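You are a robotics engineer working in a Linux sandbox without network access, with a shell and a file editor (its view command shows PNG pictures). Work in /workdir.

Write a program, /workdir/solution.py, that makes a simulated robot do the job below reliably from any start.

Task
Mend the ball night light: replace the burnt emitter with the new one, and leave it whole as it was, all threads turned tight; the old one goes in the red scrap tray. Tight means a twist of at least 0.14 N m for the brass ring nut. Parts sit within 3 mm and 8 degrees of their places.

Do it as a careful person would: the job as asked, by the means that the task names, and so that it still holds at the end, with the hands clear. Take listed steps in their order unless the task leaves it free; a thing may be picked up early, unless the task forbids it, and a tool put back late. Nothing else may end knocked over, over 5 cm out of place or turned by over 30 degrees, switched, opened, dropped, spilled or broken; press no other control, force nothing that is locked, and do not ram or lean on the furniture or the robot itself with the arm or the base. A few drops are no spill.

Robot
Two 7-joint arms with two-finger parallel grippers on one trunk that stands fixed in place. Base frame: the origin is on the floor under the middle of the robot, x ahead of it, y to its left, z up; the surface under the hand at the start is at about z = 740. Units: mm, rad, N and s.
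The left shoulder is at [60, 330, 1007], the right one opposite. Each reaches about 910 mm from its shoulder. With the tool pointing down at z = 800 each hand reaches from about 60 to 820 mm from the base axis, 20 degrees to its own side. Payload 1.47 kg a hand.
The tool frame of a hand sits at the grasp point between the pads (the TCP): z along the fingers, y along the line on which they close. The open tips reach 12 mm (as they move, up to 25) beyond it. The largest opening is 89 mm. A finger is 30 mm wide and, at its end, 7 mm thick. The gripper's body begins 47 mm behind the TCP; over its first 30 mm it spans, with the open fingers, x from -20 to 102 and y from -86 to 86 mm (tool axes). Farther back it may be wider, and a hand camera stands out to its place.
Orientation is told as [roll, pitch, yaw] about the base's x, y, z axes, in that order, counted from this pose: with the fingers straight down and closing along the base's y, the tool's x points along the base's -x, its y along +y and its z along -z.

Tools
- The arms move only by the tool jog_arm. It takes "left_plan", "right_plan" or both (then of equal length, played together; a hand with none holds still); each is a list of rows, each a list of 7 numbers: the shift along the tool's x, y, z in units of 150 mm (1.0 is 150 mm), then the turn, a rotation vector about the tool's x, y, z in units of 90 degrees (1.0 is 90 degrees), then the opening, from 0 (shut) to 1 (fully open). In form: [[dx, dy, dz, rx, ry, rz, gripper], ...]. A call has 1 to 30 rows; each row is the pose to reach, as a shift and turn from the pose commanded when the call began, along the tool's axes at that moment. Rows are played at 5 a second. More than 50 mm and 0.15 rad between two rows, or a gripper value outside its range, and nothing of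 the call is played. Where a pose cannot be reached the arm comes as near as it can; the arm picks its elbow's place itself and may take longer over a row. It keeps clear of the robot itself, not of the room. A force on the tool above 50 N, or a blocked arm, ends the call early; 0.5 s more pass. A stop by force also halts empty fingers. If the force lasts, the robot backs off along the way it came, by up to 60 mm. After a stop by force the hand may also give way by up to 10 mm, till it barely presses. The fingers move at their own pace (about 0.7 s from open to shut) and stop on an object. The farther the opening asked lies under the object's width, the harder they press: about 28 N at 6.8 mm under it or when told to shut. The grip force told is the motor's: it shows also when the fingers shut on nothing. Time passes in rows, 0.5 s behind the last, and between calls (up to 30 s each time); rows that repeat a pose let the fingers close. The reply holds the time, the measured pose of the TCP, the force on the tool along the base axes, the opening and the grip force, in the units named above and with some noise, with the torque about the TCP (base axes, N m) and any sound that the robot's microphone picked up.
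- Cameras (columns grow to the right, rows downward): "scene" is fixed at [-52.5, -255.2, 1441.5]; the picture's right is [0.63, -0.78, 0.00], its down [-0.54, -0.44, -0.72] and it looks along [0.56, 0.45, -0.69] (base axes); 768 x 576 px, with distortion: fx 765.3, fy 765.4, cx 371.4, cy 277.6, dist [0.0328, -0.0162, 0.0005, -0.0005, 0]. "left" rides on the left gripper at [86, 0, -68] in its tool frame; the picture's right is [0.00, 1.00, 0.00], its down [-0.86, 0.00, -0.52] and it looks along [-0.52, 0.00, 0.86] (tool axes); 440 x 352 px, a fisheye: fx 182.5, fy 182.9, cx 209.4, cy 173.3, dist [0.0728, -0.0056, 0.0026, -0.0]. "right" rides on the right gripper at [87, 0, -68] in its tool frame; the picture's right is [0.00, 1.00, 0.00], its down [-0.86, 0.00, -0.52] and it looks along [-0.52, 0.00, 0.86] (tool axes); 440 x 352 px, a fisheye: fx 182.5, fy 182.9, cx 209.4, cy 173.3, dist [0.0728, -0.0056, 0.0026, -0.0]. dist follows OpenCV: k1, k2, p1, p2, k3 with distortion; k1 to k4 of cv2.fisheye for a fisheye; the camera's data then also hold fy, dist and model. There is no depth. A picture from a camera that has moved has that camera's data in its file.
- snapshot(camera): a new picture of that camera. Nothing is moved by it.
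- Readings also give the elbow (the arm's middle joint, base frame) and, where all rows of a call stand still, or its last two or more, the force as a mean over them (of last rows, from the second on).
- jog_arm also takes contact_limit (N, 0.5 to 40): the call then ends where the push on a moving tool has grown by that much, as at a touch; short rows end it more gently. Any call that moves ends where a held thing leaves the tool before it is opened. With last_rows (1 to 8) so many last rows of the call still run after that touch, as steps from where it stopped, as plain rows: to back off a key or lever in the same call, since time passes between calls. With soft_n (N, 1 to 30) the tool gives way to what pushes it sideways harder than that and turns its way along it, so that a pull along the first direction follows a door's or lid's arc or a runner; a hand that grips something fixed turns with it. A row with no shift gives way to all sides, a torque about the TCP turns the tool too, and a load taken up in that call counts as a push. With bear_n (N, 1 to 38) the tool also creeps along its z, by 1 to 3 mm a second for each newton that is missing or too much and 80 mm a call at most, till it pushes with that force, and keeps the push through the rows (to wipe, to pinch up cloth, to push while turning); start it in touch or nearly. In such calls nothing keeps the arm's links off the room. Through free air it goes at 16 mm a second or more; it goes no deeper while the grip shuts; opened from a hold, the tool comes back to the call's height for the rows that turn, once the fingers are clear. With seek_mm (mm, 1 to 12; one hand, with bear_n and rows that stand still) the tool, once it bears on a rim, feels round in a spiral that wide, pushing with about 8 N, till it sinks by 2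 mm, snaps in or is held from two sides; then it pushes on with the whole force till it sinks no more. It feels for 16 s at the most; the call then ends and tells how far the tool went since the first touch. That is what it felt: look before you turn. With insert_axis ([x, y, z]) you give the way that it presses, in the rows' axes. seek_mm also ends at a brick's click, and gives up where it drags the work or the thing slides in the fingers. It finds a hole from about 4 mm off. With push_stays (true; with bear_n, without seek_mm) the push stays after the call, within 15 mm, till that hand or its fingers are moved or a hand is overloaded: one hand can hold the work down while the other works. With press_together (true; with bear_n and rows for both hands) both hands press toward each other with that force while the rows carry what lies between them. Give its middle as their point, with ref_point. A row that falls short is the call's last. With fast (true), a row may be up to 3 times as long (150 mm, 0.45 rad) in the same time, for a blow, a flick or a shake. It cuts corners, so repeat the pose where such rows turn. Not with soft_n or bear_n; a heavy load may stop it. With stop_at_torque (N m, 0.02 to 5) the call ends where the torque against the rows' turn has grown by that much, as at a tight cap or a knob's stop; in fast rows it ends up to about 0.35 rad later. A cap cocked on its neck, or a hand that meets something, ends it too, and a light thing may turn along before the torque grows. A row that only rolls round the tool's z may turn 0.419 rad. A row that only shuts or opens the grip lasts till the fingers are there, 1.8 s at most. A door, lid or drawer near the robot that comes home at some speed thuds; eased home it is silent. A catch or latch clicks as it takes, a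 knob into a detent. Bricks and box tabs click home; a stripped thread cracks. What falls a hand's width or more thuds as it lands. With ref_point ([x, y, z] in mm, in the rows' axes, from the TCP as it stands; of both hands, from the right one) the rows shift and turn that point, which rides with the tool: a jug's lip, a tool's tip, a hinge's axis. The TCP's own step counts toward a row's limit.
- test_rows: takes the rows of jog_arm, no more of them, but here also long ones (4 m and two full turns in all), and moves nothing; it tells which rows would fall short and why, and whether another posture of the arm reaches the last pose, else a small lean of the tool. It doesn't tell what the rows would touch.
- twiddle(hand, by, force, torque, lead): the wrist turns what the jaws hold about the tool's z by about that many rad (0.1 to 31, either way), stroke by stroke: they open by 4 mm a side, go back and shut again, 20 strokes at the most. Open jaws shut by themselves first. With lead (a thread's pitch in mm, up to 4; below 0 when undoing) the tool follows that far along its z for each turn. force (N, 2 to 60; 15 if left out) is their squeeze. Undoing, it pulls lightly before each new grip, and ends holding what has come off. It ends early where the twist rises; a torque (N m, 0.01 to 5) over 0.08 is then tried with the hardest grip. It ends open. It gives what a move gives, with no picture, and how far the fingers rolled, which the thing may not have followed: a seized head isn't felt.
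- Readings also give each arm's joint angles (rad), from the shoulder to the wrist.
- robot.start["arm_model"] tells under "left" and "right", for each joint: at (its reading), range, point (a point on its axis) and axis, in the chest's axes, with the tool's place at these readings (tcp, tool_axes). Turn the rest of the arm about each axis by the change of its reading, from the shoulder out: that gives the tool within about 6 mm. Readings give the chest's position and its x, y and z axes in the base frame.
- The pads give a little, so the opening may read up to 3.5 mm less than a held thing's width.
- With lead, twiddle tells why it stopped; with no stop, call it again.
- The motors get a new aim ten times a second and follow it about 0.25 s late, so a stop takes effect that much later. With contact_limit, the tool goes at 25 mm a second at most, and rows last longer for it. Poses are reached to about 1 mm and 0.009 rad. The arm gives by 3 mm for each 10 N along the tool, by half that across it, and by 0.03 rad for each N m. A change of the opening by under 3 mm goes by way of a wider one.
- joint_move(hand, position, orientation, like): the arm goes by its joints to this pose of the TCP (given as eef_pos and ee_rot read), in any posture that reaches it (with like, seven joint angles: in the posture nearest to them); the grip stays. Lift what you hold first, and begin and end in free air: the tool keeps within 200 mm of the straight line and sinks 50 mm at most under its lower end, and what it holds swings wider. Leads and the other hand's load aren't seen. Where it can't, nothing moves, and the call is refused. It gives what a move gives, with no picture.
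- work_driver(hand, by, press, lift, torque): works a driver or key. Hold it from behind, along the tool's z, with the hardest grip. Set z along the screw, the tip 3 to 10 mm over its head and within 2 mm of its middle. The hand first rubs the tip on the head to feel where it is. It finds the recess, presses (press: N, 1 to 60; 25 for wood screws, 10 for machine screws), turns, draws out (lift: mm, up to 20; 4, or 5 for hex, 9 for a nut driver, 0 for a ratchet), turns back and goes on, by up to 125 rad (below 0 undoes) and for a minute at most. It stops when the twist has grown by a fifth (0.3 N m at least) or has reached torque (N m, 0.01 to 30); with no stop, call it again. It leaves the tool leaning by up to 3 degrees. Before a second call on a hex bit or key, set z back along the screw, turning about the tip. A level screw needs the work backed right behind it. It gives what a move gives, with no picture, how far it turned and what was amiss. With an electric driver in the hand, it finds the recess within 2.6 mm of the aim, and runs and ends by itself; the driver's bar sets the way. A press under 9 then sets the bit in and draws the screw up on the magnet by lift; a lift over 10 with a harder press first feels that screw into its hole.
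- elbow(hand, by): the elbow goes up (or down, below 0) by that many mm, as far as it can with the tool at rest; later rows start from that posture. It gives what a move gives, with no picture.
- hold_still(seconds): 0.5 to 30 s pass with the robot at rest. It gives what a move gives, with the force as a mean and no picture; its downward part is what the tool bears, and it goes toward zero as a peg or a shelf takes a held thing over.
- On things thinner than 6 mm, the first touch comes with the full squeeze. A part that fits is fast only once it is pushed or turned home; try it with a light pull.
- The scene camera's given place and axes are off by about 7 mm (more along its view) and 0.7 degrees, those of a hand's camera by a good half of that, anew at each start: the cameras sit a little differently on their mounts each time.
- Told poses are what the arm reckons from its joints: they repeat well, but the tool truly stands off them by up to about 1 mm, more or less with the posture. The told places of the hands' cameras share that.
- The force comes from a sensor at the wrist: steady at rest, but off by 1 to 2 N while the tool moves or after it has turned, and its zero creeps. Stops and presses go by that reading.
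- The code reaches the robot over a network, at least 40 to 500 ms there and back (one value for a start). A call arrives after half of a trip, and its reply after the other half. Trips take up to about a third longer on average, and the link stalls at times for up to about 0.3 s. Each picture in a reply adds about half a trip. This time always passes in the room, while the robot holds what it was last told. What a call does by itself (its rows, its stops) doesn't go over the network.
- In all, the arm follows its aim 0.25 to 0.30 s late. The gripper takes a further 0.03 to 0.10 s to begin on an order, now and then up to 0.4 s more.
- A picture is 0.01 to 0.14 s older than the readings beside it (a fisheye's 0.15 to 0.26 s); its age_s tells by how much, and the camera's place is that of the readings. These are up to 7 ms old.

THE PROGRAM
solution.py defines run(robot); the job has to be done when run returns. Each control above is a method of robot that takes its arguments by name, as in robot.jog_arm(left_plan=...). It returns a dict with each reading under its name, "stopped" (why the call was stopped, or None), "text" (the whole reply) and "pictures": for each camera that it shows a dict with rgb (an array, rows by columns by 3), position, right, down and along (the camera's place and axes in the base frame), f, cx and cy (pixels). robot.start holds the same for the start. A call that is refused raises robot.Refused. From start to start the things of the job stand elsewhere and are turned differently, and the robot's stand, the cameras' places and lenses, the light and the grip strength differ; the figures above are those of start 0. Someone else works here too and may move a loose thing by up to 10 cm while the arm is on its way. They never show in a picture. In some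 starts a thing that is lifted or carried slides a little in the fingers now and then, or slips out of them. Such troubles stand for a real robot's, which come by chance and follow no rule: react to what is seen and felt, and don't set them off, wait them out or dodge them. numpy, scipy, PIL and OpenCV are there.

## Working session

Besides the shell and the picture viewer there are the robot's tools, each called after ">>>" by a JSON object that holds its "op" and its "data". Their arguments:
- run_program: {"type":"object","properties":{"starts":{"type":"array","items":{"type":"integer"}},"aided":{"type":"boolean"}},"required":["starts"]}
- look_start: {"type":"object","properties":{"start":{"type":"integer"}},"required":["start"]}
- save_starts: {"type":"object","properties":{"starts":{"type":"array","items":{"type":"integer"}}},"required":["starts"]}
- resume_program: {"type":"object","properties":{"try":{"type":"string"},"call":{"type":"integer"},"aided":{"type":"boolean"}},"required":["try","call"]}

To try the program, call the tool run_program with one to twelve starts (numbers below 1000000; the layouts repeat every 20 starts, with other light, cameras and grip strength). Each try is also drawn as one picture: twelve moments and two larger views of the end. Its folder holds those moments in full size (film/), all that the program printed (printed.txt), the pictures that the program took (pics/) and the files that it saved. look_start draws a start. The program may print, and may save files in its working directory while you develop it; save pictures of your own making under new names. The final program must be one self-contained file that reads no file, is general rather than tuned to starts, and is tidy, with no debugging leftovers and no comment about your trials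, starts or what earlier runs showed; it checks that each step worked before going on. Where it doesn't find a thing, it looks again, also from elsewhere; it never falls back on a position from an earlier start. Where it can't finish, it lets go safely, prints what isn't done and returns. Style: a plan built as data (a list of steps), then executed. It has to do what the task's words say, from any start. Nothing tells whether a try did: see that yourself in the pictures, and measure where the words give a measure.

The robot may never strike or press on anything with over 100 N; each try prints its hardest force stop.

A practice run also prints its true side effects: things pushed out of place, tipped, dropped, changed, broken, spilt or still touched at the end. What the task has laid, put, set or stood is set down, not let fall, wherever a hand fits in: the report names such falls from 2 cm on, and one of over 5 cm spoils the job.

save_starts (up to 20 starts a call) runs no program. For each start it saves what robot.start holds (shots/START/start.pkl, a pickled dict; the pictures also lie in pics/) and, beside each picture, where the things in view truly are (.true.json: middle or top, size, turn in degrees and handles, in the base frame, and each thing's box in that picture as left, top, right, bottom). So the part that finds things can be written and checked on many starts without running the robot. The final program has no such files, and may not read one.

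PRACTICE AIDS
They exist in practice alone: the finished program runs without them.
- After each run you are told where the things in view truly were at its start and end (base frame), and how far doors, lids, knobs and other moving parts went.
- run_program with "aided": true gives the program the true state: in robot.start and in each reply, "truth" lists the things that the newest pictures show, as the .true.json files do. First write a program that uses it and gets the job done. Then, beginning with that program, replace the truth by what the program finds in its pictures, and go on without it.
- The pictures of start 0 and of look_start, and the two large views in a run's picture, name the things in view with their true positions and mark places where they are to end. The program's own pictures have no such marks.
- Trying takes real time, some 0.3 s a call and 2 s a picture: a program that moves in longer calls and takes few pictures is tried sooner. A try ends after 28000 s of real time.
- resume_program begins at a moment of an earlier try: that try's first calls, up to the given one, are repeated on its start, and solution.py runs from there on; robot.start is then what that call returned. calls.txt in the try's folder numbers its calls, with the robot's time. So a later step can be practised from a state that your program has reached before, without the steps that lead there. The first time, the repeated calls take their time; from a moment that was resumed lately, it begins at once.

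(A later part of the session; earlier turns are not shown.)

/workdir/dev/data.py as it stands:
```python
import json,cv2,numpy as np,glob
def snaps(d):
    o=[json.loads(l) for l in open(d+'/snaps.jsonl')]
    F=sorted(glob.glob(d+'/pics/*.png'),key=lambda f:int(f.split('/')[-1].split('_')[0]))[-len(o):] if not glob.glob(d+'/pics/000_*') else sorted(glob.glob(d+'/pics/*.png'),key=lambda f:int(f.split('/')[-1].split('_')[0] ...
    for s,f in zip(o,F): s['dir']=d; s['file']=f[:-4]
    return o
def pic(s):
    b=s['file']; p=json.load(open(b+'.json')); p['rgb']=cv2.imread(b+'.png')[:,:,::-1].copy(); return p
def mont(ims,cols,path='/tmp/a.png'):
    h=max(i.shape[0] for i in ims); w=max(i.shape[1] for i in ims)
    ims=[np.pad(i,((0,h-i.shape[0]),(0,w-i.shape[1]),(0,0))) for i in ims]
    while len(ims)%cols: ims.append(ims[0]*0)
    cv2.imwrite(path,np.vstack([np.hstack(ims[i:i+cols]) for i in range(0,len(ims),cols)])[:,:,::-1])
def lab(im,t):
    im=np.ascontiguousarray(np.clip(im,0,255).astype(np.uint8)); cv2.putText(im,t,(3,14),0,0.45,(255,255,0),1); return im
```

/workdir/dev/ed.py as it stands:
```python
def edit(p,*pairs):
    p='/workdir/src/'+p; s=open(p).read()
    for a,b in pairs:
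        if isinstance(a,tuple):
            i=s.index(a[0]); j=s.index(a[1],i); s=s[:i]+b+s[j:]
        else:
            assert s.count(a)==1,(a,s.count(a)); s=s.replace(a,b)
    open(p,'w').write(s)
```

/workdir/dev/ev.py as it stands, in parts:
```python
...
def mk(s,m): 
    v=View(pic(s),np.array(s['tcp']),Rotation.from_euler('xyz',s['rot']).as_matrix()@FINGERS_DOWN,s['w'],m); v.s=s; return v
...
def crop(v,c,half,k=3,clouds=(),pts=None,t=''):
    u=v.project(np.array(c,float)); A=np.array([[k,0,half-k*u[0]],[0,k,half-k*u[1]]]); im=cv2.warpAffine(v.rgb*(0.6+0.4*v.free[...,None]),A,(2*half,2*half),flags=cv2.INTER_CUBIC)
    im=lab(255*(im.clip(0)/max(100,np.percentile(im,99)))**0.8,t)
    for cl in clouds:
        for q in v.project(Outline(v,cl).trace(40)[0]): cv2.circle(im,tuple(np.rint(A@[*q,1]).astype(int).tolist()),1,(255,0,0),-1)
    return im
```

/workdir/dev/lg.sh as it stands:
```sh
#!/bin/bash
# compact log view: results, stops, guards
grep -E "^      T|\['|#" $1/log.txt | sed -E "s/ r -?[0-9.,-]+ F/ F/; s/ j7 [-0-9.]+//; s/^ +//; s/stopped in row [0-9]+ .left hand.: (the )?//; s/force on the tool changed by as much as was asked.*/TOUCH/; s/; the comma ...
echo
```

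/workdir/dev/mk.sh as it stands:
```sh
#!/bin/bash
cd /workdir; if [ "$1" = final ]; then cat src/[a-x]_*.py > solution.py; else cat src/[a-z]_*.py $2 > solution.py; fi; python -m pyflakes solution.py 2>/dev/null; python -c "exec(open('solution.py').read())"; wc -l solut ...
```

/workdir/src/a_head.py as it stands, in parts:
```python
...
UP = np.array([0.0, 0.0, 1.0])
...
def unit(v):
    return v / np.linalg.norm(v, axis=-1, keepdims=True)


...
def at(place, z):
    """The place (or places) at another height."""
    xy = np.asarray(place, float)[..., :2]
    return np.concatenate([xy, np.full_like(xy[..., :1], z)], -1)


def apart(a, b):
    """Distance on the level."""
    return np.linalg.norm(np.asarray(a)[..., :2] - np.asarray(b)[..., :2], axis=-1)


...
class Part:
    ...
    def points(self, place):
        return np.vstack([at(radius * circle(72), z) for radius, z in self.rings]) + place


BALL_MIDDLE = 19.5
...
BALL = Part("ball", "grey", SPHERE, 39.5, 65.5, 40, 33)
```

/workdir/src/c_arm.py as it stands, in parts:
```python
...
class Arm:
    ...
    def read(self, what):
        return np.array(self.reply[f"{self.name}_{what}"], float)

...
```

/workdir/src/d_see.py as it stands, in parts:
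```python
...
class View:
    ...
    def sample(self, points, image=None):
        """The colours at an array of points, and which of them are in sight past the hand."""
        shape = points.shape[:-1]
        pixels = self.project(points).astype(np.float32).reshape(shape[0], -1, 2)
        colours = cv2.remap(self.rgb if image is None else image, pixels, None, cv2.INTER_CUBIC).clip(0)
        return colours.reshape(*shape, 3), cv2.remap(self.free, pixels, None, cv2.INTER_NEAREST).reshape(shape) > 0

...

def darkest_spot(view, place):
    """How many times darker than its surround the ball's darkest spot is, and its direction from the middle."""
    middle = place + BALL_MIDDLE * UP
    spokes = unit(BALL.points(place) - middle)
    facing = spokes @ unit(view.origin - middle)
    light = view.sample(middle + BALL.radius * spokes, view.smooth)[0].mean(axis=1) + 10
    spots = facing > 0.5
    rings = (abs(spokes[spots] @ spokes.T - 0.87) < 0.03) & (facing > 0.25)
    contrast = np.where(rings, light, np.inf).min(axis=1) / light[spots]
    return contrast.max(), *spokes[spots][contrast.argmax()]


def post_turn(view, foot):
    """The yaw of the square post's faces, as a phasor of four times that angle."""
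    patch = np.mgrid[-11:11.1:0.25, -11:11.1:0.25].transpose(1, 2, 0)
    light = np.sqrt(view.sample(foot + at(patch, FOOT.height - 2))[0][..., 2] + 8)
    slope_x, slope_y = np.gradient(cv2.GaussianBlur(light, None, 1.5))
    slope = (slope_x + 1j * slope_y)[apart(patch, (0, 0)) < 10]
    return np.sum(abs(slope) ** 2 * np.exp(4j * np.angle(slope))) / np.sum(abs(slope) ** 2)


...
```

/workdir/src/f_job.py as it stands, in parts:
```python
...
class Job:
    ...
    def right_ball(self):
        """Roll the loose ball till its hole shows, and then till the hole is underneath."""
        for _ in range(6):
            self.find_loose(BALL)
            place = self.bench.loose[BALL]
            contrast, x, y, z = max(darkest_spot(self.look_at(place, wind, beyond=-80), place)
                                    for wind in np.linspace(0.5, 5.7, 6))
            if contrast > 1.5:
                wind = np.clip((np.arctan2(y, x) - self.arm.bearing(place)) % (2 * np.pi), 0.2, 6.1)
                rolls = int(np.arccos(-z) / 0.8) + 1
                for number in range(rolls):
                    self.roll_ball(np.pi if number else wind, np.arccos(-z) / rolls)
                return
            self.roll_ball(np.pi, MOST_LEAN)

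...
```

>>> {"op": "resume_program", "data": {"try": "021_start45", "call": 274, "aided": true}}

```text
start 45: the program ran to its end; ended at 726 s after 158 calls; force stops 0; side effects: none; picture: runs/023_start45/film.png
truly, at the start (base frame, mm): night light foot middle [408.0, 99.0, 770.0], turned -109.0 degrees; silver reflector middle [408.0, 99.0, 803.0], turned -109.0 degrees; new emitter middle [316.0, -144.0, 755.0], turned -91.0 degrees; brass ring nut middle [408.0, 99.0, 783.0], turned -109.0 degrees; night light ball middle [408.0, 99.0, 834.0], turned -109.0 degrees; red scrap tray top [416.0, -34.0, 752.0], turned 139.0 degrees; red scrap tray middle [416.0, -34.0, 759.0], turned 139.0 degrees; green project board middle [379.0, 62.0, 748.0], turned -91.0 degrees; night light leaflet middle [706.0, 142.0, 873.0], turned -78.0 degrees
truly, at the end (base frame, mm): night light foot middle [408.0, 99.0, 770.0], turned -109.0 degrees; silver reflector middle [408.0, 99.0, 803.0], turned -109.0 degrees; brass ring nut middle [408.0, 99.0, 783.0], turned 117.0 degrees; night light ball middle [408.0, 99.0, 834.0], turned 71.0 degrees; burnt emitter middle [417.0, -35.0, 759.0], turned -99.0 degrees; red scrap tray top [417.0, -34.0, 752.0], turned 139.0 degrees; green project board middle [379.0, 62.0, 748.0], turned -91.0 degrees; red scrap tray middle [417.0, -34.0, 759.0], turned 139.0 degrees; night light leaflet middle [706.0, 142.0, 873.0], turned -78.0 degrees
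Could not snap on the ball: the ball has not snapped on
```

```bash
cd /workdir && dev/lg.sh runs/023_start45 | grep -v TOUCH | sed -E 's/# (fit|roomiest_pose) [^|]*//; s/\| (refl|burnt|nut|tray|foot|board)[^|]*//g' | grep -v '^ *$' | cut -c1-150
```

```text
## snap on the ball
| ball 408 98 867 -80 83 842
# touch_down [408.4 98.7 846.4] -> 8.60
| ball 318 25 867 -94 83 842
# touch_down [320.1 24. 780.9] -> -0.00 | ball 319 24 768 -99 83 743
# darkest_spot [319.8 23.8 748.] -> 0.87 -0.11 0.06 0.99
# darkest_spot [319.8 23.8 748.] -> 1.00 -0.74 -0.62 -0.27
# darkest_spot [319.8 23.8 748.] -> 0.89 -0.42 -0.91 -0.02
# darkest_spot [319.8 23.8 748.] -> 1.00 0.90 -0.42 -0.15
# darkest_spot [319.8 23.8 748.] -> 1.08 0.82 0.57 -0.02
# darkest_spot [319.8 23.8 748.] -> 0.97 -0.17 0.97 -0.15
# touch_down [314. 30.6 777.7] -> 0.90 | ball 319 28 768 -64 83 738
# darkest_spot [319.4 28.3 748.] -> 0.87 -0.93 0.34 -0.15
# darkest_spot [319.4 28.3 748.] -> 1.01 -0.79 -0.55 -0.27
# darkest_spot [319.4 28.3 748.] -> 0.96 -0.17 -0.97 -0.15
# darkest_spot [319.4 28.3 748.] -> 1.14 0.94 0.34 -0.02
# darkest_spot [319.4 28.3 748.] -> 1.13 0.86 0.49 -0.15
# darkest_spot [319.4 28.3 748.] -> 0.92 -0.17 0.95 -0.27
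# touch_down [313.7 34.6 777.3] -> -0.32 | ball 317 28 768 -60 97 743
# darkest_spot [318. 27.9 748.] -> 0.93 -0.93 0.25 -0.27
# darkest_spot [318. 27.9 748.] -> 1.10 -0.74 -0.62 -0.27
# darkest_spot [318. 27.9 748.] -> 0.88 -0.09 -0.99 -0.15
# darkest_spot [318. 27.9 748.] -> 1.41 0.86 0.50 0.10
# darkest_spot [318. 27.9 748.] -> 1.83 0.84 0.49 0.22
# darkest_spot [318. 27.9 748.] -> 0.87 0.06 0.23 0.97
# touch_down [313.2 34.6 778.8] -> -0.20 | ball 320 27 768 44 68 740
# touch_down [315.3 33.4 778.7] -> 0.37 | ball 322 26 768 46 43 739
# touch_down [317.4 33.1 778.8] -> -2.24
## !! Could not snap on the ball: the ball has not snapped on | ball 321 34 768 57 0 748
# tray_in -> [417.3 -34.1] 139 [45. 35.]
| ball 408 99 869 71 0 849
# touch_down [409.4 99.5 846.5] -> -0.50
## take the hand clear | ball 408 99 834 71 0 814
```

```bash
cd /workdir && cat > /tmp/b.py <<'E'
exec(open('dev/ev.py').read())
S=snaps('runs/023_start45'); ims=[]
for s in S:
    if s['tag'].endswith('right_ball/look_at'):
        t=s['T']['ball']; v=mk(s,np.array(s['mount'])); c=np.array(t[:3],float)
        ims.append(crop(v,c,90,4.5,t='%d t%d az%d'%(s['k'],t[4],np.degrees(np.arctan2(*(v.origin-c)[1::-1])))))
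print(len(ims)); mont(ims,6)
E
python /tmp/b.py
```

```text
18
```

View /tmp/a.png

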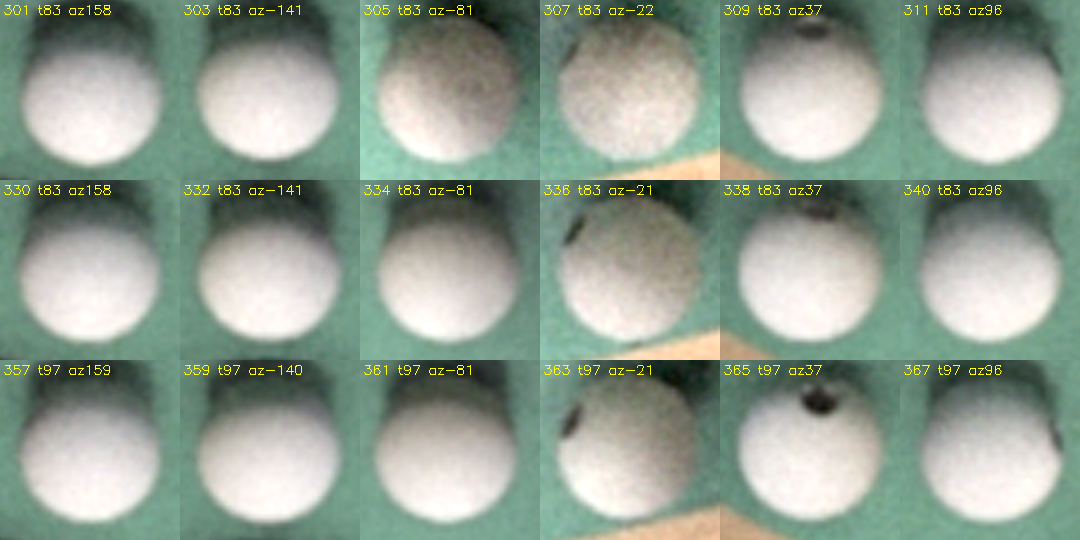

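```bash
cd /workdir && python - <<'E'
exec(open('dev/ed.py').read())
edit('d_see.py',(("def darkest_spot","def post_turn"),'''def darkest_spot(view, place):
    """How many times darker than both its sides the ball's darkest spot is, and its direction from the middle."""
    middle = place + BALL_MIDDLE * UP
    spokes = unit(BALL.points(place) - middle)
    facing = spokes @ unit(view.origin - middle)
    light = view.sample(middle + BALL.radius * spokes, view.smooth)[0].mean(axis=1) + 10
    spots = spokes[facing > 0.5]
    sides = (abs(spots @ spokes.T - 0.9) < 0.03) & (abs(spots[:, 2:] - spokes[:, 2]) < 0.1) & (facing > 0.25)
    contrast = np.where(sides, light, light.max()).min(axis=1) / light[facing > 0.5]
    return contrast.max(), *spots[contrast.argmax()]


'''))
E
cat > /tmp/b.py <<'E'
exec(open('dev/ev.py').read())
for d in ['runs/023_start45']:
  for s in snaps(d):
    if s['tag'].endswith('right_ball/look_at'):
        v=mk(s,np.array(s['mount'])); p=at(s['T']['ball'][:2],748.); print(s['k'],np.array(darkest_spot(v,p)),end=' ')
o=[]
for d in sorted(glob.glob('runs/02[012]_*')):
  for s in snaps(d):
    if s['cam']=='left' and 'ball' in s['T'] and s['T']['ball'][2]<775 and s['tcp'][2]>830:
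        v=mk(s,np.array(s['mount'])); p=at(s['T']['ball'][:2],748.)
        if v.sample(BALL.points(p))[1].mean()>.95 and apart(p,v.origin)<220: o.append((round(float(darkest_spot(v,p)[0]),2),d[5:],s['k']))
print(len(o),sorted(o)[-12:])
E
python /tmp/b.py
```

```text
301 [ 1.09 -0.94  0.34  0.1 ] 303 [ 1.13 -0.71 -0.71 -0.02] 305 [1.15 0.   0.   1.  ] 307 [ 1.23  0.96 -0.26 -0.15] 309 [ 1.42  0.82  0.57 -0.02] 311 [ 1.15 -0.17  0.97 -0.15] 330 [ 1.09 -0.96  0.26 -0.15] 332 [ 1.12 -0.81 -0.57 -0.15] 334 [ 1.09 -0.26 -0.96 -0.15] 336 [ 1.23  0.94  0.34 -0.02] 338 [ 1.55  0.9   0.42 -0.15] 340 [ 1.07  0.34  0.93 -0.15] 357 [ 1.11 -0.94 -0.34  0.1 ] 359 [ 1.15 -0.71 -0.71 -0.02] 361 [ 1.09 -0.26 -0.96  0.1 ] 363 [1.78 0.86 0.5  0.1 ] 365 [3.49 0.86 0.5  0.1 ] 367 [1.21 0.77 0.54 0.34] 174 [(1.25, '021_start57', 106), (1.28, '022_start45', 322), (1.32, '022_start45', 341), (1.36, '020_start28', 204), (1.37, '021_start46', 171), (1.44, '022_start45', 343), (1.58, '022_start45', 293), (1.61, '021_start45', 428), (1.64, '021_start49', 224), (1.92, '021_start49', 198), (1.94, '021_start49', 250), (1.98, '022_start45', 345)]
```

```bash
cd /workdir && python - <<'E'
exec(open('dev/ed.py').read())
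edit('d_see.py',("    return contrast.max(), *spots","    contrast -= spots[:, 2].clip(0)     # the hand's shadow may dim the top\n    return contrast.max(), *spots"))
edit('f_job.py',("contrast > 1.5","contrast > 1.4"))
E
dev/mk.sh; export OMP_NUM_THREADS=1; echo 12 13 | xargs -n1 -P2 -I{} python dev/fake.py {} 1 0.0; python dev/fake.py 12 1 0
```

```text
1260 solution.py
12 1 OK 494 278 35 0 0 [] 
xargs: warning: options --max-args and --replace/-I/-i are mutually exclusive, ignoring previous --max-args value
Traceback (most recent call last):
  File "/workdir/dev/fake.py", line 115, in <module>
    n,seed,pt=int(sys.argv[1]),int(sys.argv[2]),float(sys.argv[3]); d=f'/tmp/fk{n}_{seed}'; os.makedirs(d,exist_ok=True); os.chdir(d)
              ~~~^^^^^^^^^^^^^
ValueError: invalid literal for int() with base 10: '12 13'
```

>>> {"op": "run_program", "data": {"starts": [32,53,40,52,48,50,54,56,59,35,37,38], "aided": true}}

```text
start 32: the program ran to its end; ended at 527 s after 290 calls; force stops 0; side effects: none; picture: runs/024_start32/film.png
truly, at the start (base frame, mm): night light foot middle [708.0, 33.0, 770.0], turned -128.0 degrees; silver reflector middle [708.0, 33.0, 803.0], turned -128.0 degrees; new emitter middle [582.0, -75.0, 751.0], turned 117.0 degrees; brass ring nut middle [708.0, 33.0, 783.0], turned -128.0 degrees; night light ball middle [708.0, 33.0, 834.0], turned -128.0 degrees; red scrap tray top [700.0, -170.0, 752.0], turned 89.0 degrees; red scrap tray middle [700.0, -170.0, 759.0], turned 89.0 degrees
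truly, at the end (base frame, mm): night light foot middle [690.0, 40.0, 770.0], turned -128.0 degrees; silver reflector middle [691.0, 40.0, 803.0], turned -121.0 degrees; brass ring nut middle [690.0, 40.0, 783.0], turned 95.0 degrees; night light ball middle [691.0, 40.0, 834.0], turned -139.0 degrees; burnt emitter middle [701.0, -173.0, 759.0], turned -172.0 degrees; red scrap tray top [700.0, -170.0, 752.0], turned 89.0 degrees; green project board middle [718.0, 39.0, 748.0], turned -92.0 degrees; red scrap tray middle [700.0, -170.0, 759.0], turned 89.0 degrees; night light leaflet middle [1029.0, 123.0, 873.0], turned -74.0 degrees
The night light is mended.

start 53: the program ran to its end; ended at 573 s after 279 calls; force stops 0; side effects: none; picture: runs/024_start53/film.png
truly, at the start (base frame, mm): night light foot middle [442.0, 135.0, 770.0], turned -72.0 degrees; silver reflector middle [442.0, 135.0, 803.0], turned -72.0 degrees; new emitter middle [298.0, 64.0, 747.0], turned 176.0 degrees; brass ring nut middle [442.0, 135.0, 783.0], turned -72.0 degrees; night light ball middle [442.0, 135.0, 834.0], turned -72.0 degrees; red scrap tray top [408.0, -99.0, 752.0], turned -179.0 degrees; red scrap tray middle [408.0, -99.0, 759.0], turned -179.0 degrees; green project board middle [473.0, 123.0, 748.0], turned -90.0 degrees; night light leaflet middle [743.0, 87.0, 873.0], turned -100.0 degrees
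truly, at the end (base frame, mm): night light foot middle [442.0, 136.0, 770.0], turned -72.0 degrees; silver reflector middle [441.0, 135.0, 803.0], turned -72.0 degrees; brass ring nut middle [442.0, 136.0, 783.0], turned 151.0 degrees; night light ball middle [441.0, 135.0, 834.0], turned -72.0 degrees; burnt emitter middle [407.0, -99.0, 759.0], turned -27.0 degrees; red scrap tray top [408.0, -99.0, 752.0], turned -179.0 degrees; green project board middle [473.0, 123.0, 748.0], turned -90.0 degrees; red scrap tray middle [408.0, -99.0, 759.0], turned -179.0 degrees; night light leaflet middle [743.0, 87.0, 873.0], turned -100.0 degrees
The night light is mended.

start 40: the program ran to its end; ended at 467 s after 262 calls; force stops 0; side effects: none; picture: runs/024_start40/film.png
truly, at the start (base frame, mm): night light foot middle [383.0, 83.0, 770.0], turned -41.0 degrees; silver reflector middle [383.0, 83.0, 803.0], turned -41.0 degrees; new emitter middle [337.0, -101.0, 755.0], turned 61.0 degrees; brass ring nut middle [383.0, 83.0, 783.0], turned -41.0 degrees; night light ball middle [383.0, 83.0, 834.0], turned -41.0 degrees; red scrap tray top [481.0, -59.0, 752.0], turned 5.0 degrees; red scrap tray middle [481.0, -59.0, 759.0], turned 5.0 degrees; green project board middle [425.0, 12.0, 748.0], turned -87.0 degrees; night light leaflet middle [716.0, 41.0, 873.0], turned -99.0 degrees
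truly, at the end (base frame, mm): night light foot middle [383.0, 83.0, 770.0], turned -41.0 degrees; silver reflector middle [383.0, 83.0, 803.0], turned -40.0 degrees; brass ring nut middle [383.0, 83.0, 783.0], turned 155.0 degrees; night light ball middle [383.0, 83.0, 834.0], turned -41.0 degrees; burnt emitter middle [480.0, -60.0, 759.0], turned 16.0 degrees; red scrap tray top [481.0, -59.0, 752.0], turned 5.0 degrees; green project board middle [425.0, 12.0, 748.0], turned -87.0 degrees; red scrap tray middle [481.0, -59.0, 759.0], turned 5.0 degrees; night light leaflet middle [716.0, 41.0, 873.0], turned -99.0 degrees
The night light is mended.

start 52: the program ran to its end; ended at 655 s after 351 calls; force stops 0; side effects: none; picture: runs/024_start52/film.png
truly, at the start (base frame, mm): night light foot middle [708.0, 33.0, 770.0], turned -128.0 degrees; silver reflector middle [708.0, 33.0, 803.0], turned -128.0 degrees; new emitter middle [582.0, -75.0, 751.0], turned 117.0 degrees; brass ring nut middle [708.0, 33.0, 783.0], turned -128.0 degrees; night light ball middle [708.0, 33.0, 834.0], turned -128.0 degrees; red scrap tray top [700.0, -170.0, 752.0], turned 89.0 degrees; red scrap tray middle [700.0, -170.0, 759.0], turned 89.0 degrees; green project board middle [718.0, 39.0, 748.0], turned -92.0 degrees
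truly, at the end (base frame, mm): night light foot middle [692.0, 40.0, 770.0], turned -33.0 degrees; silver reflector middle [692.0, 41.0, 803.0], turned -32.0 degrees; brass ring nut middle [692.0, 40.0, 783.0], turned -56.0 degrees; night light ball middle [692.0, 41.0, 834.0], turned -135.0 degrees; burnt emitter middle [701.0, -171.0, 759.0], turned -78.0 degrees; red scrap tray top [700.0, -170.0, 752.0], turned 89.0 degrees; green project board middle [718.0, 39.0, 748.0], turned -92.0 degrees; red scrap tray middle [700.0, -170.0, 759.0], turned 89.0 degrees; night light leaflet middle [1029.0, 123.0, 873.0], turned -74.0 degrees
Could not lay the new emitter ready: stopped in row 25 (left hand): the force on the tool 
Could not unscrew the ring nut: stopped in row 4 (left hand): the held thing left the tool
The night light is mended.

start 48: the program ran to its end; ended at 521 s after 314 calls; force stops 0; side effects: none; picture: runs/024_start48/film.png
truly, at the start (base frame, mm): night light foot middle [501.0, 28.0, 770.0], turned -113.0 degrees; silver reflector middle [501.0, 28.0, 803.0], turned -113.0 degrees; new emitter middle [281.0, -39.0, 747.0], turned 59.0 degrees; brass ring nut middle [501.0, 28.0, 783.0], turned -113.0 degrees; night light ball middle [501.0, 28.0, 834.0], turned -113.0 degrees; red scrap tray top [401.0, -133.0, 752.0], turned -35.0 degrees; red scrap tray middle [401.0, -133.0, 759.0], turned -35.0 degrees; green project board middle [447.0, 79.0, 748.0], turned -92.0 degrees; night light leaflet middle [735.0, 99.0, 873.0], turned -79.0 degrees
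truly, at the end (base frame, mm): night light foot middle [501.0, 27.0, 770.0], turned -141.0 degrees; silver reflector middle [502.0, 27.0, 803.0], turned -129.0 degrees; brass ring nut middle [501.0, 27.0, 783.0], turned 54.0 degrees; night light ball middle [502.0, 27.0, 834.0], turned -114.0 degrees; burnt emitter middle [401.0, -133.0, 759.0], turned -98.0 degrees; red scrap tray top [402.0, -133.0, 752.0], turned -35.0 degrees; green project board middle [447.0, 79.0, 748.0], turned -92.0 degrees; night light leaflet middle [735.0, 99.0, 873.0], turned -79.0 degrees; red scrap tray middle [402.0, -133.0, 759.0], turned -35.0 degrees
Could not screw the ring nut tight: stopped in row 1 (left hand): the held thing left the 
The night light is mended.

start 50: the program ran to its end; ended at 584 s after 300 calls; force stops 0; side effects: none; picture: runs/024_start50/film.png
truly, at the start (base frame, mm): night light foot middle [436.0, 116.0, 770.0], turned -149.0 degrees; silver reflector middle [436.0, 116.0, 803.0], turned -149.0 degrees; new emitter middle [322.0, -148.0, 747.0], turned -23.0 degrees; brass ring nut middle [436.0, 116.0, 783.0], turned -149.0 degrees; night light ball middle [436.0, 116.0, 834.0], turned -149.0 degrees; red scrap tray top [422.0, -137.0, 752.0], turned 24.0 degrees; red scrap tray middle [422.0, -137.0, 759.0], turned 24.0 degrees; green project board middle [466.0, 88.0, 748.0], turned -90.0 degrees; night light leaflet middle [764.0, -35.0, 873.0], turned -86.0 degrees
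truly, at the end (base frame, mm): night light foot middle [436.0, 116.0, 770.0], turned -149.0 degrees; silver reflector middle [436.0, 117.0, 803.0], turned -149.0 degrees; brass ring nut middle [436.0, 116.0, 783.0], turned 68.0 degrees; night light ball middle [436.0, 117.0, 834.0], turned -148.0 degrees; burnt emitter middle [423.0, -137.0, 759.0], turned -80.0 degrees; red scrap tray top [422.0, -137.0, 752.0], turned 24.0 degrees; green project board middle [467.0, 88.0, 748.0], turned -90.0 degrees; red scrap tray middle [422.0, -137.0, 759.0], turned 24.0 degrees; night light leaflet middle [764.0, -35.0, 873.0], turned -86.0 degrees
Could not put back the lens: the lens is not between the fingers
The night light is mended.

start 54: the program ran to its end; ended at 99 s after 81 calls; force stops 0; side effects: none; picture: runs/024_start54/film.png
truly, at the start (base frame, mm): night light foot middle [371.0, 16.0, 770.0], turned -112.0 degrees; silver reflector middle [371.0, 16.0, 803.0], turned -112.0 degrees; new emitter middle [243.0, -191.0, 747.0], turned 16.0 degrees; brass ring nut middle [371.0, 16.0, 783.0], turned -112.0 degrees; night light ball middle [371.0, 16.0, 834.0], turned -112.0 degrees; red scrap tray top [521.0, -29.0, 752.0], turned -46.0 degrees; red scrap tray middle [521.0, -29.0, 759.0], turned -46.0 degrees; green project board middle [412.0, 8.0, 748.0], turned -90.0 degrees; night light leaflet middle [723.0, -47.0, 873.0], turned -87.0 degrees
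truly, at the end (base frame, mm): night light foot middle [371.0, 16.0, 770.0], turned -112.0 degrees; silver reflector middle [371.0, 16.0, 803.0], turned -112.0 degrees; new emitter middle [243.0, -191.0, 747.0], turned 16.0 degrees; brass ring nut middle [371.0, 16.0, 783.0], turned -112.0 degrees; night light ball middle [371.0, 16.0, 834.0], turned -112.0 degrees; red scrap tray top [521.0, -29.0, 752.0], turned -46.0 degrees; green project board middle [412.0, 8.0, 748.0], turned -90.0 degrees; red scrap tray middle [521.0, -29.0, 759.0], turned -46.0 degrees; night light leaflet middle [723.0, -47.0, 873.0], turned -87.0 degrees
Could not lay the new emitter ready: the left arm does not reach [ 295. -185.  886.]
Could not lay the new emitter ready: the left arm does not reach [ 294. -186.  886.]
Could not lay the new emitter ready: the left arm does not reach [ 294. -186.  886.]
Could not lay the new emitter ready: the left arm does not reach [ 294. -186.  886.]
Could not lay the new emitter ready: the left arm does not reach [ 294. -185.  886.]
Not done: lay the new emitter ready; take off the ball; have the lamp within reach; unscre

start 56: the program ran to its end; ended at 525 s after 260 calls; force stops 0; side effects: none; picture: runs/024_start56/film.png
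truly, at the start (base frame, mm): night light foot middle [533.0, 97.0, 770.0], turned -57.0 degrees; silver reflector middle [533.0, 97.0, 803.0], turned -57.0 degrees; new emitter middle [619.0, 4.0, 755.0], turned -93.0 degrees; brass ring nut middle [533.0, 97.0, 783.0], turned -57.0 degrees; night light ball middle [533.0, 97.0, 834.0], turned -57.0 degrees; red scrap tray top [559.0, -110.0, 752.0], turned -32.0 degrees; red scrap tray middle [559.0, -110.0, 759.0], turned -32.0 degrees; green project board middle [570.0, 90.0, 748.0], turned -85.0 degrees
truly, at the end (base frame, mm): night light foot middle [532.0, 97.0, 770.0], turned -58.0 degrees; silver reflector middle [532.0, 97.0, 803.0], turned -57.0 degrees; brass ring nut middle [532.0, 97.0, 783.0], turned 168.0 degrees; night light ball middle [532.0, 97.0, 834.0], turned -63.0 degrees; burnt emitter middle [559.0, -111.0, 759.0], turned -50.0 degrees; red scrap tray top [559.0, -110.0, 752.0], turned -32.0 degrees; green project board middle [570.0, 90.0, 748.0], turned -85.0 degrees; red scrap tray middle [559.0, -110.0, 759.0], turned -32.0 degrees; night light leaflet middle [893.0, 15.0, 873.0], turned -104.0 degrees
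The night light is mended.

start 59: the program ran to its end; ended at 497 s after 261 calls; force stops 0; side effects: none; picture: runs/024_start59/film.png
truly, at the start (base frame, mm): night light foot middle [428.0, 118.0, 770.0], turned -69.0 degrees; silver reflector middle [428.0, 118.0, 803.0], turned -69.0 degrees; new emitter middle [360.0, -102.0, 755.0], turned -48.0 degrees; brass ring nut middle [428.0, 118.0, 783.0], turned -69.0 degrees; night light ball middle [428.0, 118.0, 834.0], turned -69.0 degrees; red scrap tray top [481.0, -84.0, 752.0], turned -113.0 degrees; red scrap tray middle [481.0, -84.0, 759.0], turned -113.0 degrees; green project board middle [457.0, 75.0, 748.0], turned -98.0 degrees; night light leaflet middle [750.0, -73.0, 873.0], turned -88.0 degrees
truly, at the end (base frame, mm): night light foot middle [428.0, 119.0, 770.0], turned -70.0 degrees; silver reflector middle [428.0, 119.0, 803.0], turned -70.0 degrees; brass ring nut middle [428.0, 119.0, 783.0], turned 150.0 degrees; night light ball middle [428.0, 119.0, 834.0], turned -69.0 degrees; burnt emitter middle [482.0, -84.0, 759.0], turned -136.0 degrees; red scrap tray top [482.0, -84.0, 752.0], turned -113.0 degrees; green project board middle [457.0, 75.0, 748.0], turned -98.0 degrees; red scrap tray middle [482.0, -84.0, 759.0], turned -113.0 degrees; night light leaflet middle [750.0, -73.0, 873.0], turned -88.0 degrees
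The night light is mended.

start 35: the program ran to its end; ended at 980 s after 477 calls; force stops 0; side effects: none; picture: runs/024_start35/film.png
truly, at the start (base frame, mm): night light foot middle [366.0, 92.0, 770.0], turned -74.0 degrees; silver reflector middle [366.0, 92.0, 803.0], turned -74.0 degrees; new emitter middle [460.0, 97.0, 755.0], turned 131.0 degrees; brass ring nut middle [366.0, 92.0, 783.0], turned -74.0 degrees; night light ball middle [366.0, 92.0, 834.0], turned -74.0 degrees; red scrap tray top [360.0, -162.0, 752.0], turned -82.0 degrees; red scrap tray middle [360.0, -162.0, 759.0], turned -82.0 degrees; green project board middle [413.0, 62.0, 748.0], turned -94.0 degrees; night light leaflet middle [718.0, 166.0, 873.0], turned -100.0 degrees
truly, at the end (base frame, mm): night light foot middle [365.0, 94.0, 770.0], turned -78.0 degrees; silver reflector middle [365.0, 95.0, 803.0], turned -77.0 degrees; brass ring nut middle [365.0, 94.0, 783.0], turned 143.0 degrees; night light ball middle [365.0, 95.0, 834.0], turned -151.0 degrees; burnt emitter middle [360.0, -162.0, 759.0], turned -101.0 degrees; red scrap tray top [360.0, -162.0, 752.0], turned -82.0 degrees; green project board middle [414.0, 62.0, 748.0], turned -94.0 degrees; red scrap tray middle [360.0, -162.0, 759.0], turned -82.0 degrees; night light leaflet middle [718.0, 166.0, 873.0], turned -100.0 degrees
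Could not snap on the ball: the ball has not snapped on
Could not snap on the ball: the ball has not snapped on
The night light is mended.

start 37: the program ran to its end; ended at 522 s after 279 calls; force stops 0; side effects: none; picture: runs/024_start37/film.png
truly, at the start (base frame, mm): night light foot middle [459.0, 121.0, 770.0], turned -147.0 degrees; silver reflector middle [459.0, 121.0, 803.0], turned -147.0 degrees; new emitter middle [417.0, 18.0, 755.0], turned -160.0 degrees; brass ring nut middle [459.0, 121.0, 783.0], turned -147.0 degrees; night light ball middle [459.0, 121.0, 834.0], turned -147.0 degrees; red scrap tray top [306.0, -75.0, 752.0], turned -170.0 degrees; red scrap tray middle [306.0, -75.0, 759.0], turned -170.0 degrees; green project board middle [429.0, 78.0, 748.0], turned -94.0 degrees; night light leaflet middle [738.0, 119.0, 873.0], turned -92.0 degrees
truly, at the end (base frame, mm): night light foot middle [458.0, 121.0, 770.0], turned -147.0 degrees; silver reflector middle [458.0, 121.0, 803.0], turned -148.0 degrees; brass ring nut middle [458.0, 121.0, 783.0], turned 77.0 degrees; night light ball middle [458.0, 121.0, 834.0], turned -147.0 degrees; burnt emitter middle [306.0, -75.0, 759.0], turned -93.0 degrees; red scrap tray top [306.0, -75.0, 752.0], turned -170.0 degrees; green project board middle [429.0, 78.0, 748.0], turned -94.0 degrees; night light leaflet middle [738.0, 119.0, 873.0], turned -92.0 degrees; red scrap tray middle [306.0, -75.0, 759.0], turned -170.0 degrees
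Could not screw the ring nut tight: stopped in row 17 (left hand): the force on the tool c
The night light is mended.

start 38: the program ran to its end; ended at 465 s after 261 calls; force stops 0; side effects: none; picture: runs/024_start38/film.png
truly, at the start (base frame, mm): night light foot middle [449.0, 61.0, 770.0], turned -77.0 degrees; silver reflector middle [449.0, 61.0, 803.0], turned -77.0 degrees; new emitter middle [554.0, 30.0, 755.0], turned 138.0 degrees; brass ring nut middle [449.0, 61.0, 783.0], turned -77.0 degrees; night light ball middle [449.0, 61.0, 834.0], turned -77.0 degrees; red scrap tray top [504.0, -81.0, 752.0], turned -107.0 degrees; red scrap tray middle [504.0, -81.0, 759.0], turned -107.0 degrees; green project board middle [464.0, 66.0, 748.0], turned -85.0 degrees; night light leaflet middle [773.0, 163.0, 873.0], turned -103.0 degrees
truly, at the end (base frame, mm): night light foot middle [450.0, 62.0, 770.0], turned -77.0 degrees; silver reflector middle [450.0, 62.0, 803.0], turned -68.0 degrees; brass ring nut middle [450.0, 62.0, 783.0], turned 150.0 degrees; night light ball middle [450.0, 62.0, 834.0], turned -73.0 degrees; burnt emitter middle [505.0, -81.0, 759.0], turned -136.0 degrees; red scrap tray top [504.0, -81.0, 752.0], turned -107.0 degrees; green project board middle [464.0, 66.0, 748.0], turned -85.0 degrees; red scrap tray middle [504.0, -81.0, 759.0], turned -107.0 degrees; night light leaflet middle [773.0, 163.0, 873.0], turned -103.0 degrees
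The night light is mended.
```

```bash
cd /workdir && cat > dev/f.sh <<'E'
#!/bin/bash
sed -E 's/ r [-0-9.]+,[-0-9.]+,([-0-9.]+)/ y\1/; s/ j7 [-0-9.]+//; s/ l t[0-9.]+//; s/[a-z_]+\///g; s/\{.*\}//; s/stopped in row/STOP/; s/ \(left hand\): (the )?/ /; s/ +/ /g' | cut -c1-${1:-115}
E
chmod +x dev/f.sh; echo 54; sed -n '/## lay the new/,/!!/p' runs/024_start54/log.txt | grep -v "fit_place" | dev/f.sh 200; echo 52; sed -n '/## have the lamp/,/## take off the refl/p' runs/024_start52/log.txt | grep -E "turn_nut|grip |T (foot|nut)|!!|comes_free|draw_near " | dev/f.sh | head -60
```

```text
54
## lay the new emitter ready
14 travel 351.7,-121.9,978.4 y0.002 F 0.1,0.3,-0.2 Tz 0.0 w 88.8 g 0.0 
15 snap look_at
 # find_spots new -> [ 245.3 -189.1 748. ] [ 198.1 -350. 748. ] [159.6 -18.4 748. ]
16 travel 348.5,-126.1,972.6 y0.009 F 0.5,0.3,-0.2 Tz 0.01 w 88.8 g 0.1 
17 travel 348.5,-125.7,972.4 y0.009 F 0.3,0.3,0.3 Tz 0.0 w 88.8 g 0.0 
18 travel 348.9,-127,971.5 y0.009 F 0.2,0.3,-0.2 Tz 0.0 w 88.8 g 0.1 
19 travel 348.7,-127,971.5 y0.009 F 0.2,0.4,-0.1 Tz 0.0 w 88.8 g 0.0 
20 travel 348.2,-127.9,969.4 y0.018 F 0.4,0.5,0 Tz 0.0 w 88.8 g 0.2 
21 travel 348.3,-127.8,969.5 y0.018 F 0.4,0.5,0 Tz 0.0 w 88.8 g 0.1 
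## !! Could not lay the new emitter ready: the left arm does not reach [ 295. -185. 886.]
52
58 grip 707.1,33.3,800.8 y0.873 F 2.8,-1.4,0.7 Tz 0.01 w 52.5 g 27.5 
59 draw_near 688.7,41.5,802.2 y0.871 F 7.5,-3.2,0.1 Tz -0.01 w 51.8 g 27.4 
60 draw_near 689.1,41.2,801.9 y0.871 F 0,0,-0.5 Tz 0.0 w 69.4 g 0.1 
 T foot 691 40 770 -128 0 748
 T nut 691 40 783 -128 0 775
67 grip 690.1,40.2,800 y0.871 F 0.2,-0.1,0.1 Tz 0.0 w 51.8 g 27.4 
69 turn_nut 690.3,40.1,800.7 y2.925 F -0.4,0.5,2.8 Tz -0.04 w 51.8 g 27.9 
70 turn_nut 690.4,40.2,801.3 y-1.311 F -0.7,-0.2,3.1 Tz -0.03 w 51.8 g 27.8 
74 grip 690.9,40.9,800.7 y0.873 F 0.5,0,-0.5 Tz 0.02 w 51.8 g 22.5 
76 turn_nut 689.5,40.3,801.4 y2.92 F -5.4,1.7,2.8 Tz -0.02 w 51.8 g 22.7 
77 turn_nut 690.7,39.4,801.9 y-1.311 F 0.3,-2.7,2 Tz -0.04 w 51.8 g 22.8 
81 grip 690.6,40.3,802.5 y0.873 F 0.2,-0.7,0 Tz 0.0 w 51.5 g 28.0 
83 turn_nut 690.1,40.4,803 y2.918 F -2.9,-0.5,3.1 Tz -0.03 w 51.5 g 27.3 
84 turn_nut 690.8,39.9,803.7 y-1.311 F 1.8,-2.2,2.2 Tz -0.04 w 51.5 g 27.6 
88 grip 691.1,40.6,802.9 y0.871 F -0.2,-0.6,0.3 Tz 0.0 w 50.6 g 22.3 
90 turn_nut 690.1,40.4,803.1 y2.924 F -2.5,-0.7,0.7 Tz -0.01 w 50.6 g 22.4 
91 turn_nut 690.8,40.1,803.9 y-1.312 F 1.6,-2.8,1 Tz -0.02 w 50.6 g 21.8 
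95 grip 690.7,40.3,804.3 y0.869 F 0.8,-0.1,0.2 Tz 0.01 w 51.2 g 22.4 
97 turn_nut 690.4,40.2,805 y2.922 F -0.9,0.1,2.6 Tz -0.03 w 51.2 g 21.7 
98 turn_nut 690.9,40.2,805.2 y-1.311 F -0.2,-0.8,3 Tz 0.0 w 51.2 g 22.4 
99 comes_free 690.5,40.8,814.5 y-1.316 F 0,-0.6,-1 Tz 0.0 w 51.2 g 21.4 
## !! Could not unscrew the ring nut: STOP 4 held thing left the tool; the commanded pose is now the measured one
 T nut 691 40 788 -36 0 780
147 grip 690.5,40,805.2 y0.873 F -0.1,0.3,2.9 Tz 0.0 w 51.8 g 27.6 
149 turn_nut 690.8,40.5,805.1 y2.918 F -1,0.5,0.6 Tz 0.0 w 50.6 g 23.4 
150 turn_nut 692,39.3,806.4 y-1.312 F 4.9,-3.7,0.1 Tz -0.03 w 50.6 g 23.6 
151 comes_free 690.6,40.6,815.9 y-1.314 F 0.4,-0.4,-0.5 Tz 0.0 w 50.6 g 23.7 
 T foot 692 41 770 -32 0 748
 T nut 662 221 857 -41 0 849
```

```bash
cd /workdir && echo 48; sed -n '/## screw the/,/## snap/p' runs/024_start48/log.txt | grep -E "turn_nut|grip |T (foot|nut)|!!|touch_down|press" | dev/f.sh | head -70; grep "T foot" runs/024_start48/log.txt
```

```text
48
197 grip 433.2,121.7,772.9 y0.792 F -0.2,0.1,0 Tz 0.0 w 50.0 g 16.9 
## !! Could not screw the ring nut tight: STOP 1 held thing left the tool; the commanded pose is now the measured o
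 T nut 446 110 756 120 0 748
219 grip 445.9,111,773.4 y1.382 F 0.1,-0.3,0.1 Tz 0.01 w 50.8 g 18.8 
 T nut 501 25 855 81 0 847
225 descend 501.7,27.4,811.8 y0.702 F 0,-0.1,-1 Tz 0.0 w 50.8 g 18.8 
226 touch_down 501.9,27.7,805.2 y0.702 F 0,0.4,-0.9 Tz 0.0 w 50.4 g 17.9 ['STOP 6 force on the tool changed by as m
227 touch_down 501.9,27.7,805.2 y0.702 F 0.2,0.3,0 Tz -0.01 w 50.4 g 17.5 ['STOP 3 force on the tool changed by as 
 # touch_down [501.6 27.5 800.3] -> 4.90
228 press 501.9,27.7,805.2 y0.7 F -0.3,0.4,2.5 Tz -0.02 w 50.4 g 18.0 
229 press 501.9,27.7,805.2 y0.7 F 0.6,-0.2,0.5 Tz -0.03 w 50.4 g 18.4 
234 grip 501.2,26.6,803.9 y-1.485 F -0.3,-0.4,0.9 Tz 0.01 w 50.8 g 18.9 
235 turn_nut 500.8,27.2,803.6 y2.745 F -0.5,-0.4,0.5 Tz 0.0 w 50.8 g 19.1 
236 turn_nut 501.3,27.3,802.8 y0.696 F 0.7,0.9,-1.3 Tz 0.0 w 50.8 g 18.7 
240 grip 501,27.4,802.9 y-1.487 F 0.3,0.5,-0.6 Tz 0.0 w 51.6 g 24.0 
241 turn_nut 501.3,26.9,802.4 y2.749 F -0.1,-0.4,0.7 Tz 0.0 w 51.6 g 23.9 
242 turn_nut 500.8,27,802.1 y0.698 F 0.9,0.9,-1.5 Tz -0.03 w 51.6 g 24.1 
246 grip 501.2,27,802.8 y-1.487 F 0.2,0.5,-0.4 Tz 0.0 w 52.0 g 23.9 
247 turn_nut 501.2,26.8,802.2 y2.747 F 0.1,-0.6,0.9 Tz 0.0 w 52.0 g 23.7 
248 turn_nut 501.2,26.8,801.7 y0.698 F 0.9,0.9,-1.2 Tz -0.02 w 52.0 g 23.8 
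252 grip 501.2,26.9,802.2 y-1.487 F 0.3,0.4,-0.4 Tz -0.01 w 52.0 g 23.9 
253 turn_nut 501.2,26.8,801.7 y2.751 F 0.3,-0.9,1.2 Tz -0.02 w 52.0 g 23.7 
254 turn_nut 501.2,27.1,801.1 y0.698 F 1,0.8,-0.8 Tz 0.0 w 52.0 g 24.0 
258 grip 501.1,27.1,800.7 y-1.485 F -0.3,0.6,-0.6 Tz -0.01 w 51.2 g 21.4 
259 turn_nut 501.1,27,800.5 y-2.307 F -0.3,-0.4,0.5 Tz -0.01 w 51.2 g 21.3 
260 turn_nut 501.1,26.9,800.3 y-3.136 F 0,-0.7,0.5 Tz -0.01 w 51.2 g 20.9 
264 grip 501.1,27.4,799.9 y-1.484 F 0.2,0,-0.5 Tz 0.0 w 51.6 g 23.8 
265 turn_nut 501.2,27.4,799.8 y-1.964 F 0.3,-0.3,0.2 Tz -0.09 w 51.6 g 23.8 ['STOP 8 torque grew by the amount aske
269 grip 501.1,27.5,799.6 y-1.962 F 0.4,-0.2,0.5 Tz -0.03 w 51.6 g 23.3 
270 turn_nut 501.2,27.5,799.5 y-2.012 F 0.6,-0.6,0.4 Tz 0.12 w 51.6 g 24.0 
271 turn_nut 500.8,27.8,799.6 y-2.075 F -0.5,0.4,-2.4 Tz 0.0 w 51.6 g 23.4 
272 turn_nut 501.3,27.1,799.6 y-2.138 F 0.1,0.9,-2.6 Tz 0.01 w 51.6 g 24.0 
273 turn_nut 501.5,26.6,799.8 y-2.198 F 0.6,-0.5,-3.2 Tz -0.02 w 51.6 g 23.3 
274 turn_nut 501.5,27,799.8 y-2.26 F 0,-0.6,-3 Tz 0.01 w 51.6 g 23.9 
275 turn_nut 501.6,27.1,799.8 y-2.321 F 0.3,-0.8,-2.5 Tz 0.01 w 51.6 g 23.7 
276 turn_nut 501.6,27.2,799.8 y-2.381 F 0.3,-0.2,-2.8 Tz -0.01 w 51.6 g 24.0 
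277 turn_nut 501.5,27.3,799.8 y-2.436 F 0.6,-0.4,-2.9 Tz 0.02 w 51.6 g 23.3 
278 turn_nut 501.4,27.2,799.8 y-2.496 F 0.2,-0.6,-2.6 Tz 0.02 w 51.6 g 23.9 
279 turn_nut 501.7,27.6,799.8 y-2.559 F 0.6,0.1,-2.8 Tz 0.0 w 51.6 g 23.7 
283 grip 501.1,27.3,800.2 y-1.478 F 0.3,0.2,0.5 Tz 0.02 w 52.0 g 23.9 
284 turn_nut 501.1,27.2,800.2 y-1.499 F 0.8,0.3,-0.2 Tz -0.16 w 52.0 g 23.7 ['STOP 2 torque grew by the amount aske
288 grip 501.1,27.2,800.2 y-1.491 F 0.3,-0.1,-0.1 Tz -0.01 w 52.0 g 19.2 
289 turn_nut 501.1,27.2,800.2 y-1.545 F 0.1,-0.2,-0.2 Tz 0.17 w 52.0 g 18.9 
290 turn_nut 501.1,27.2,800.2 y-1.606 F -0.1,-0.4,-0.1 Tz 0.18 w 52.0 g 19.3 
291 turn_nut 501.1,27.2,800.2 y-1.668 F 0.2,-0.4,-0.2 Tz 0.19 w 52.0 g 19.5 
292 turn_nut 501.1,27.2,800.2 y-1.723 F 0,-0.4,-0.1 Tz 0.24 w 52.0 g 19.6 
      T foot 501 27 770 -112 0 748
      T foot 501 27 770 -141 0 748
```

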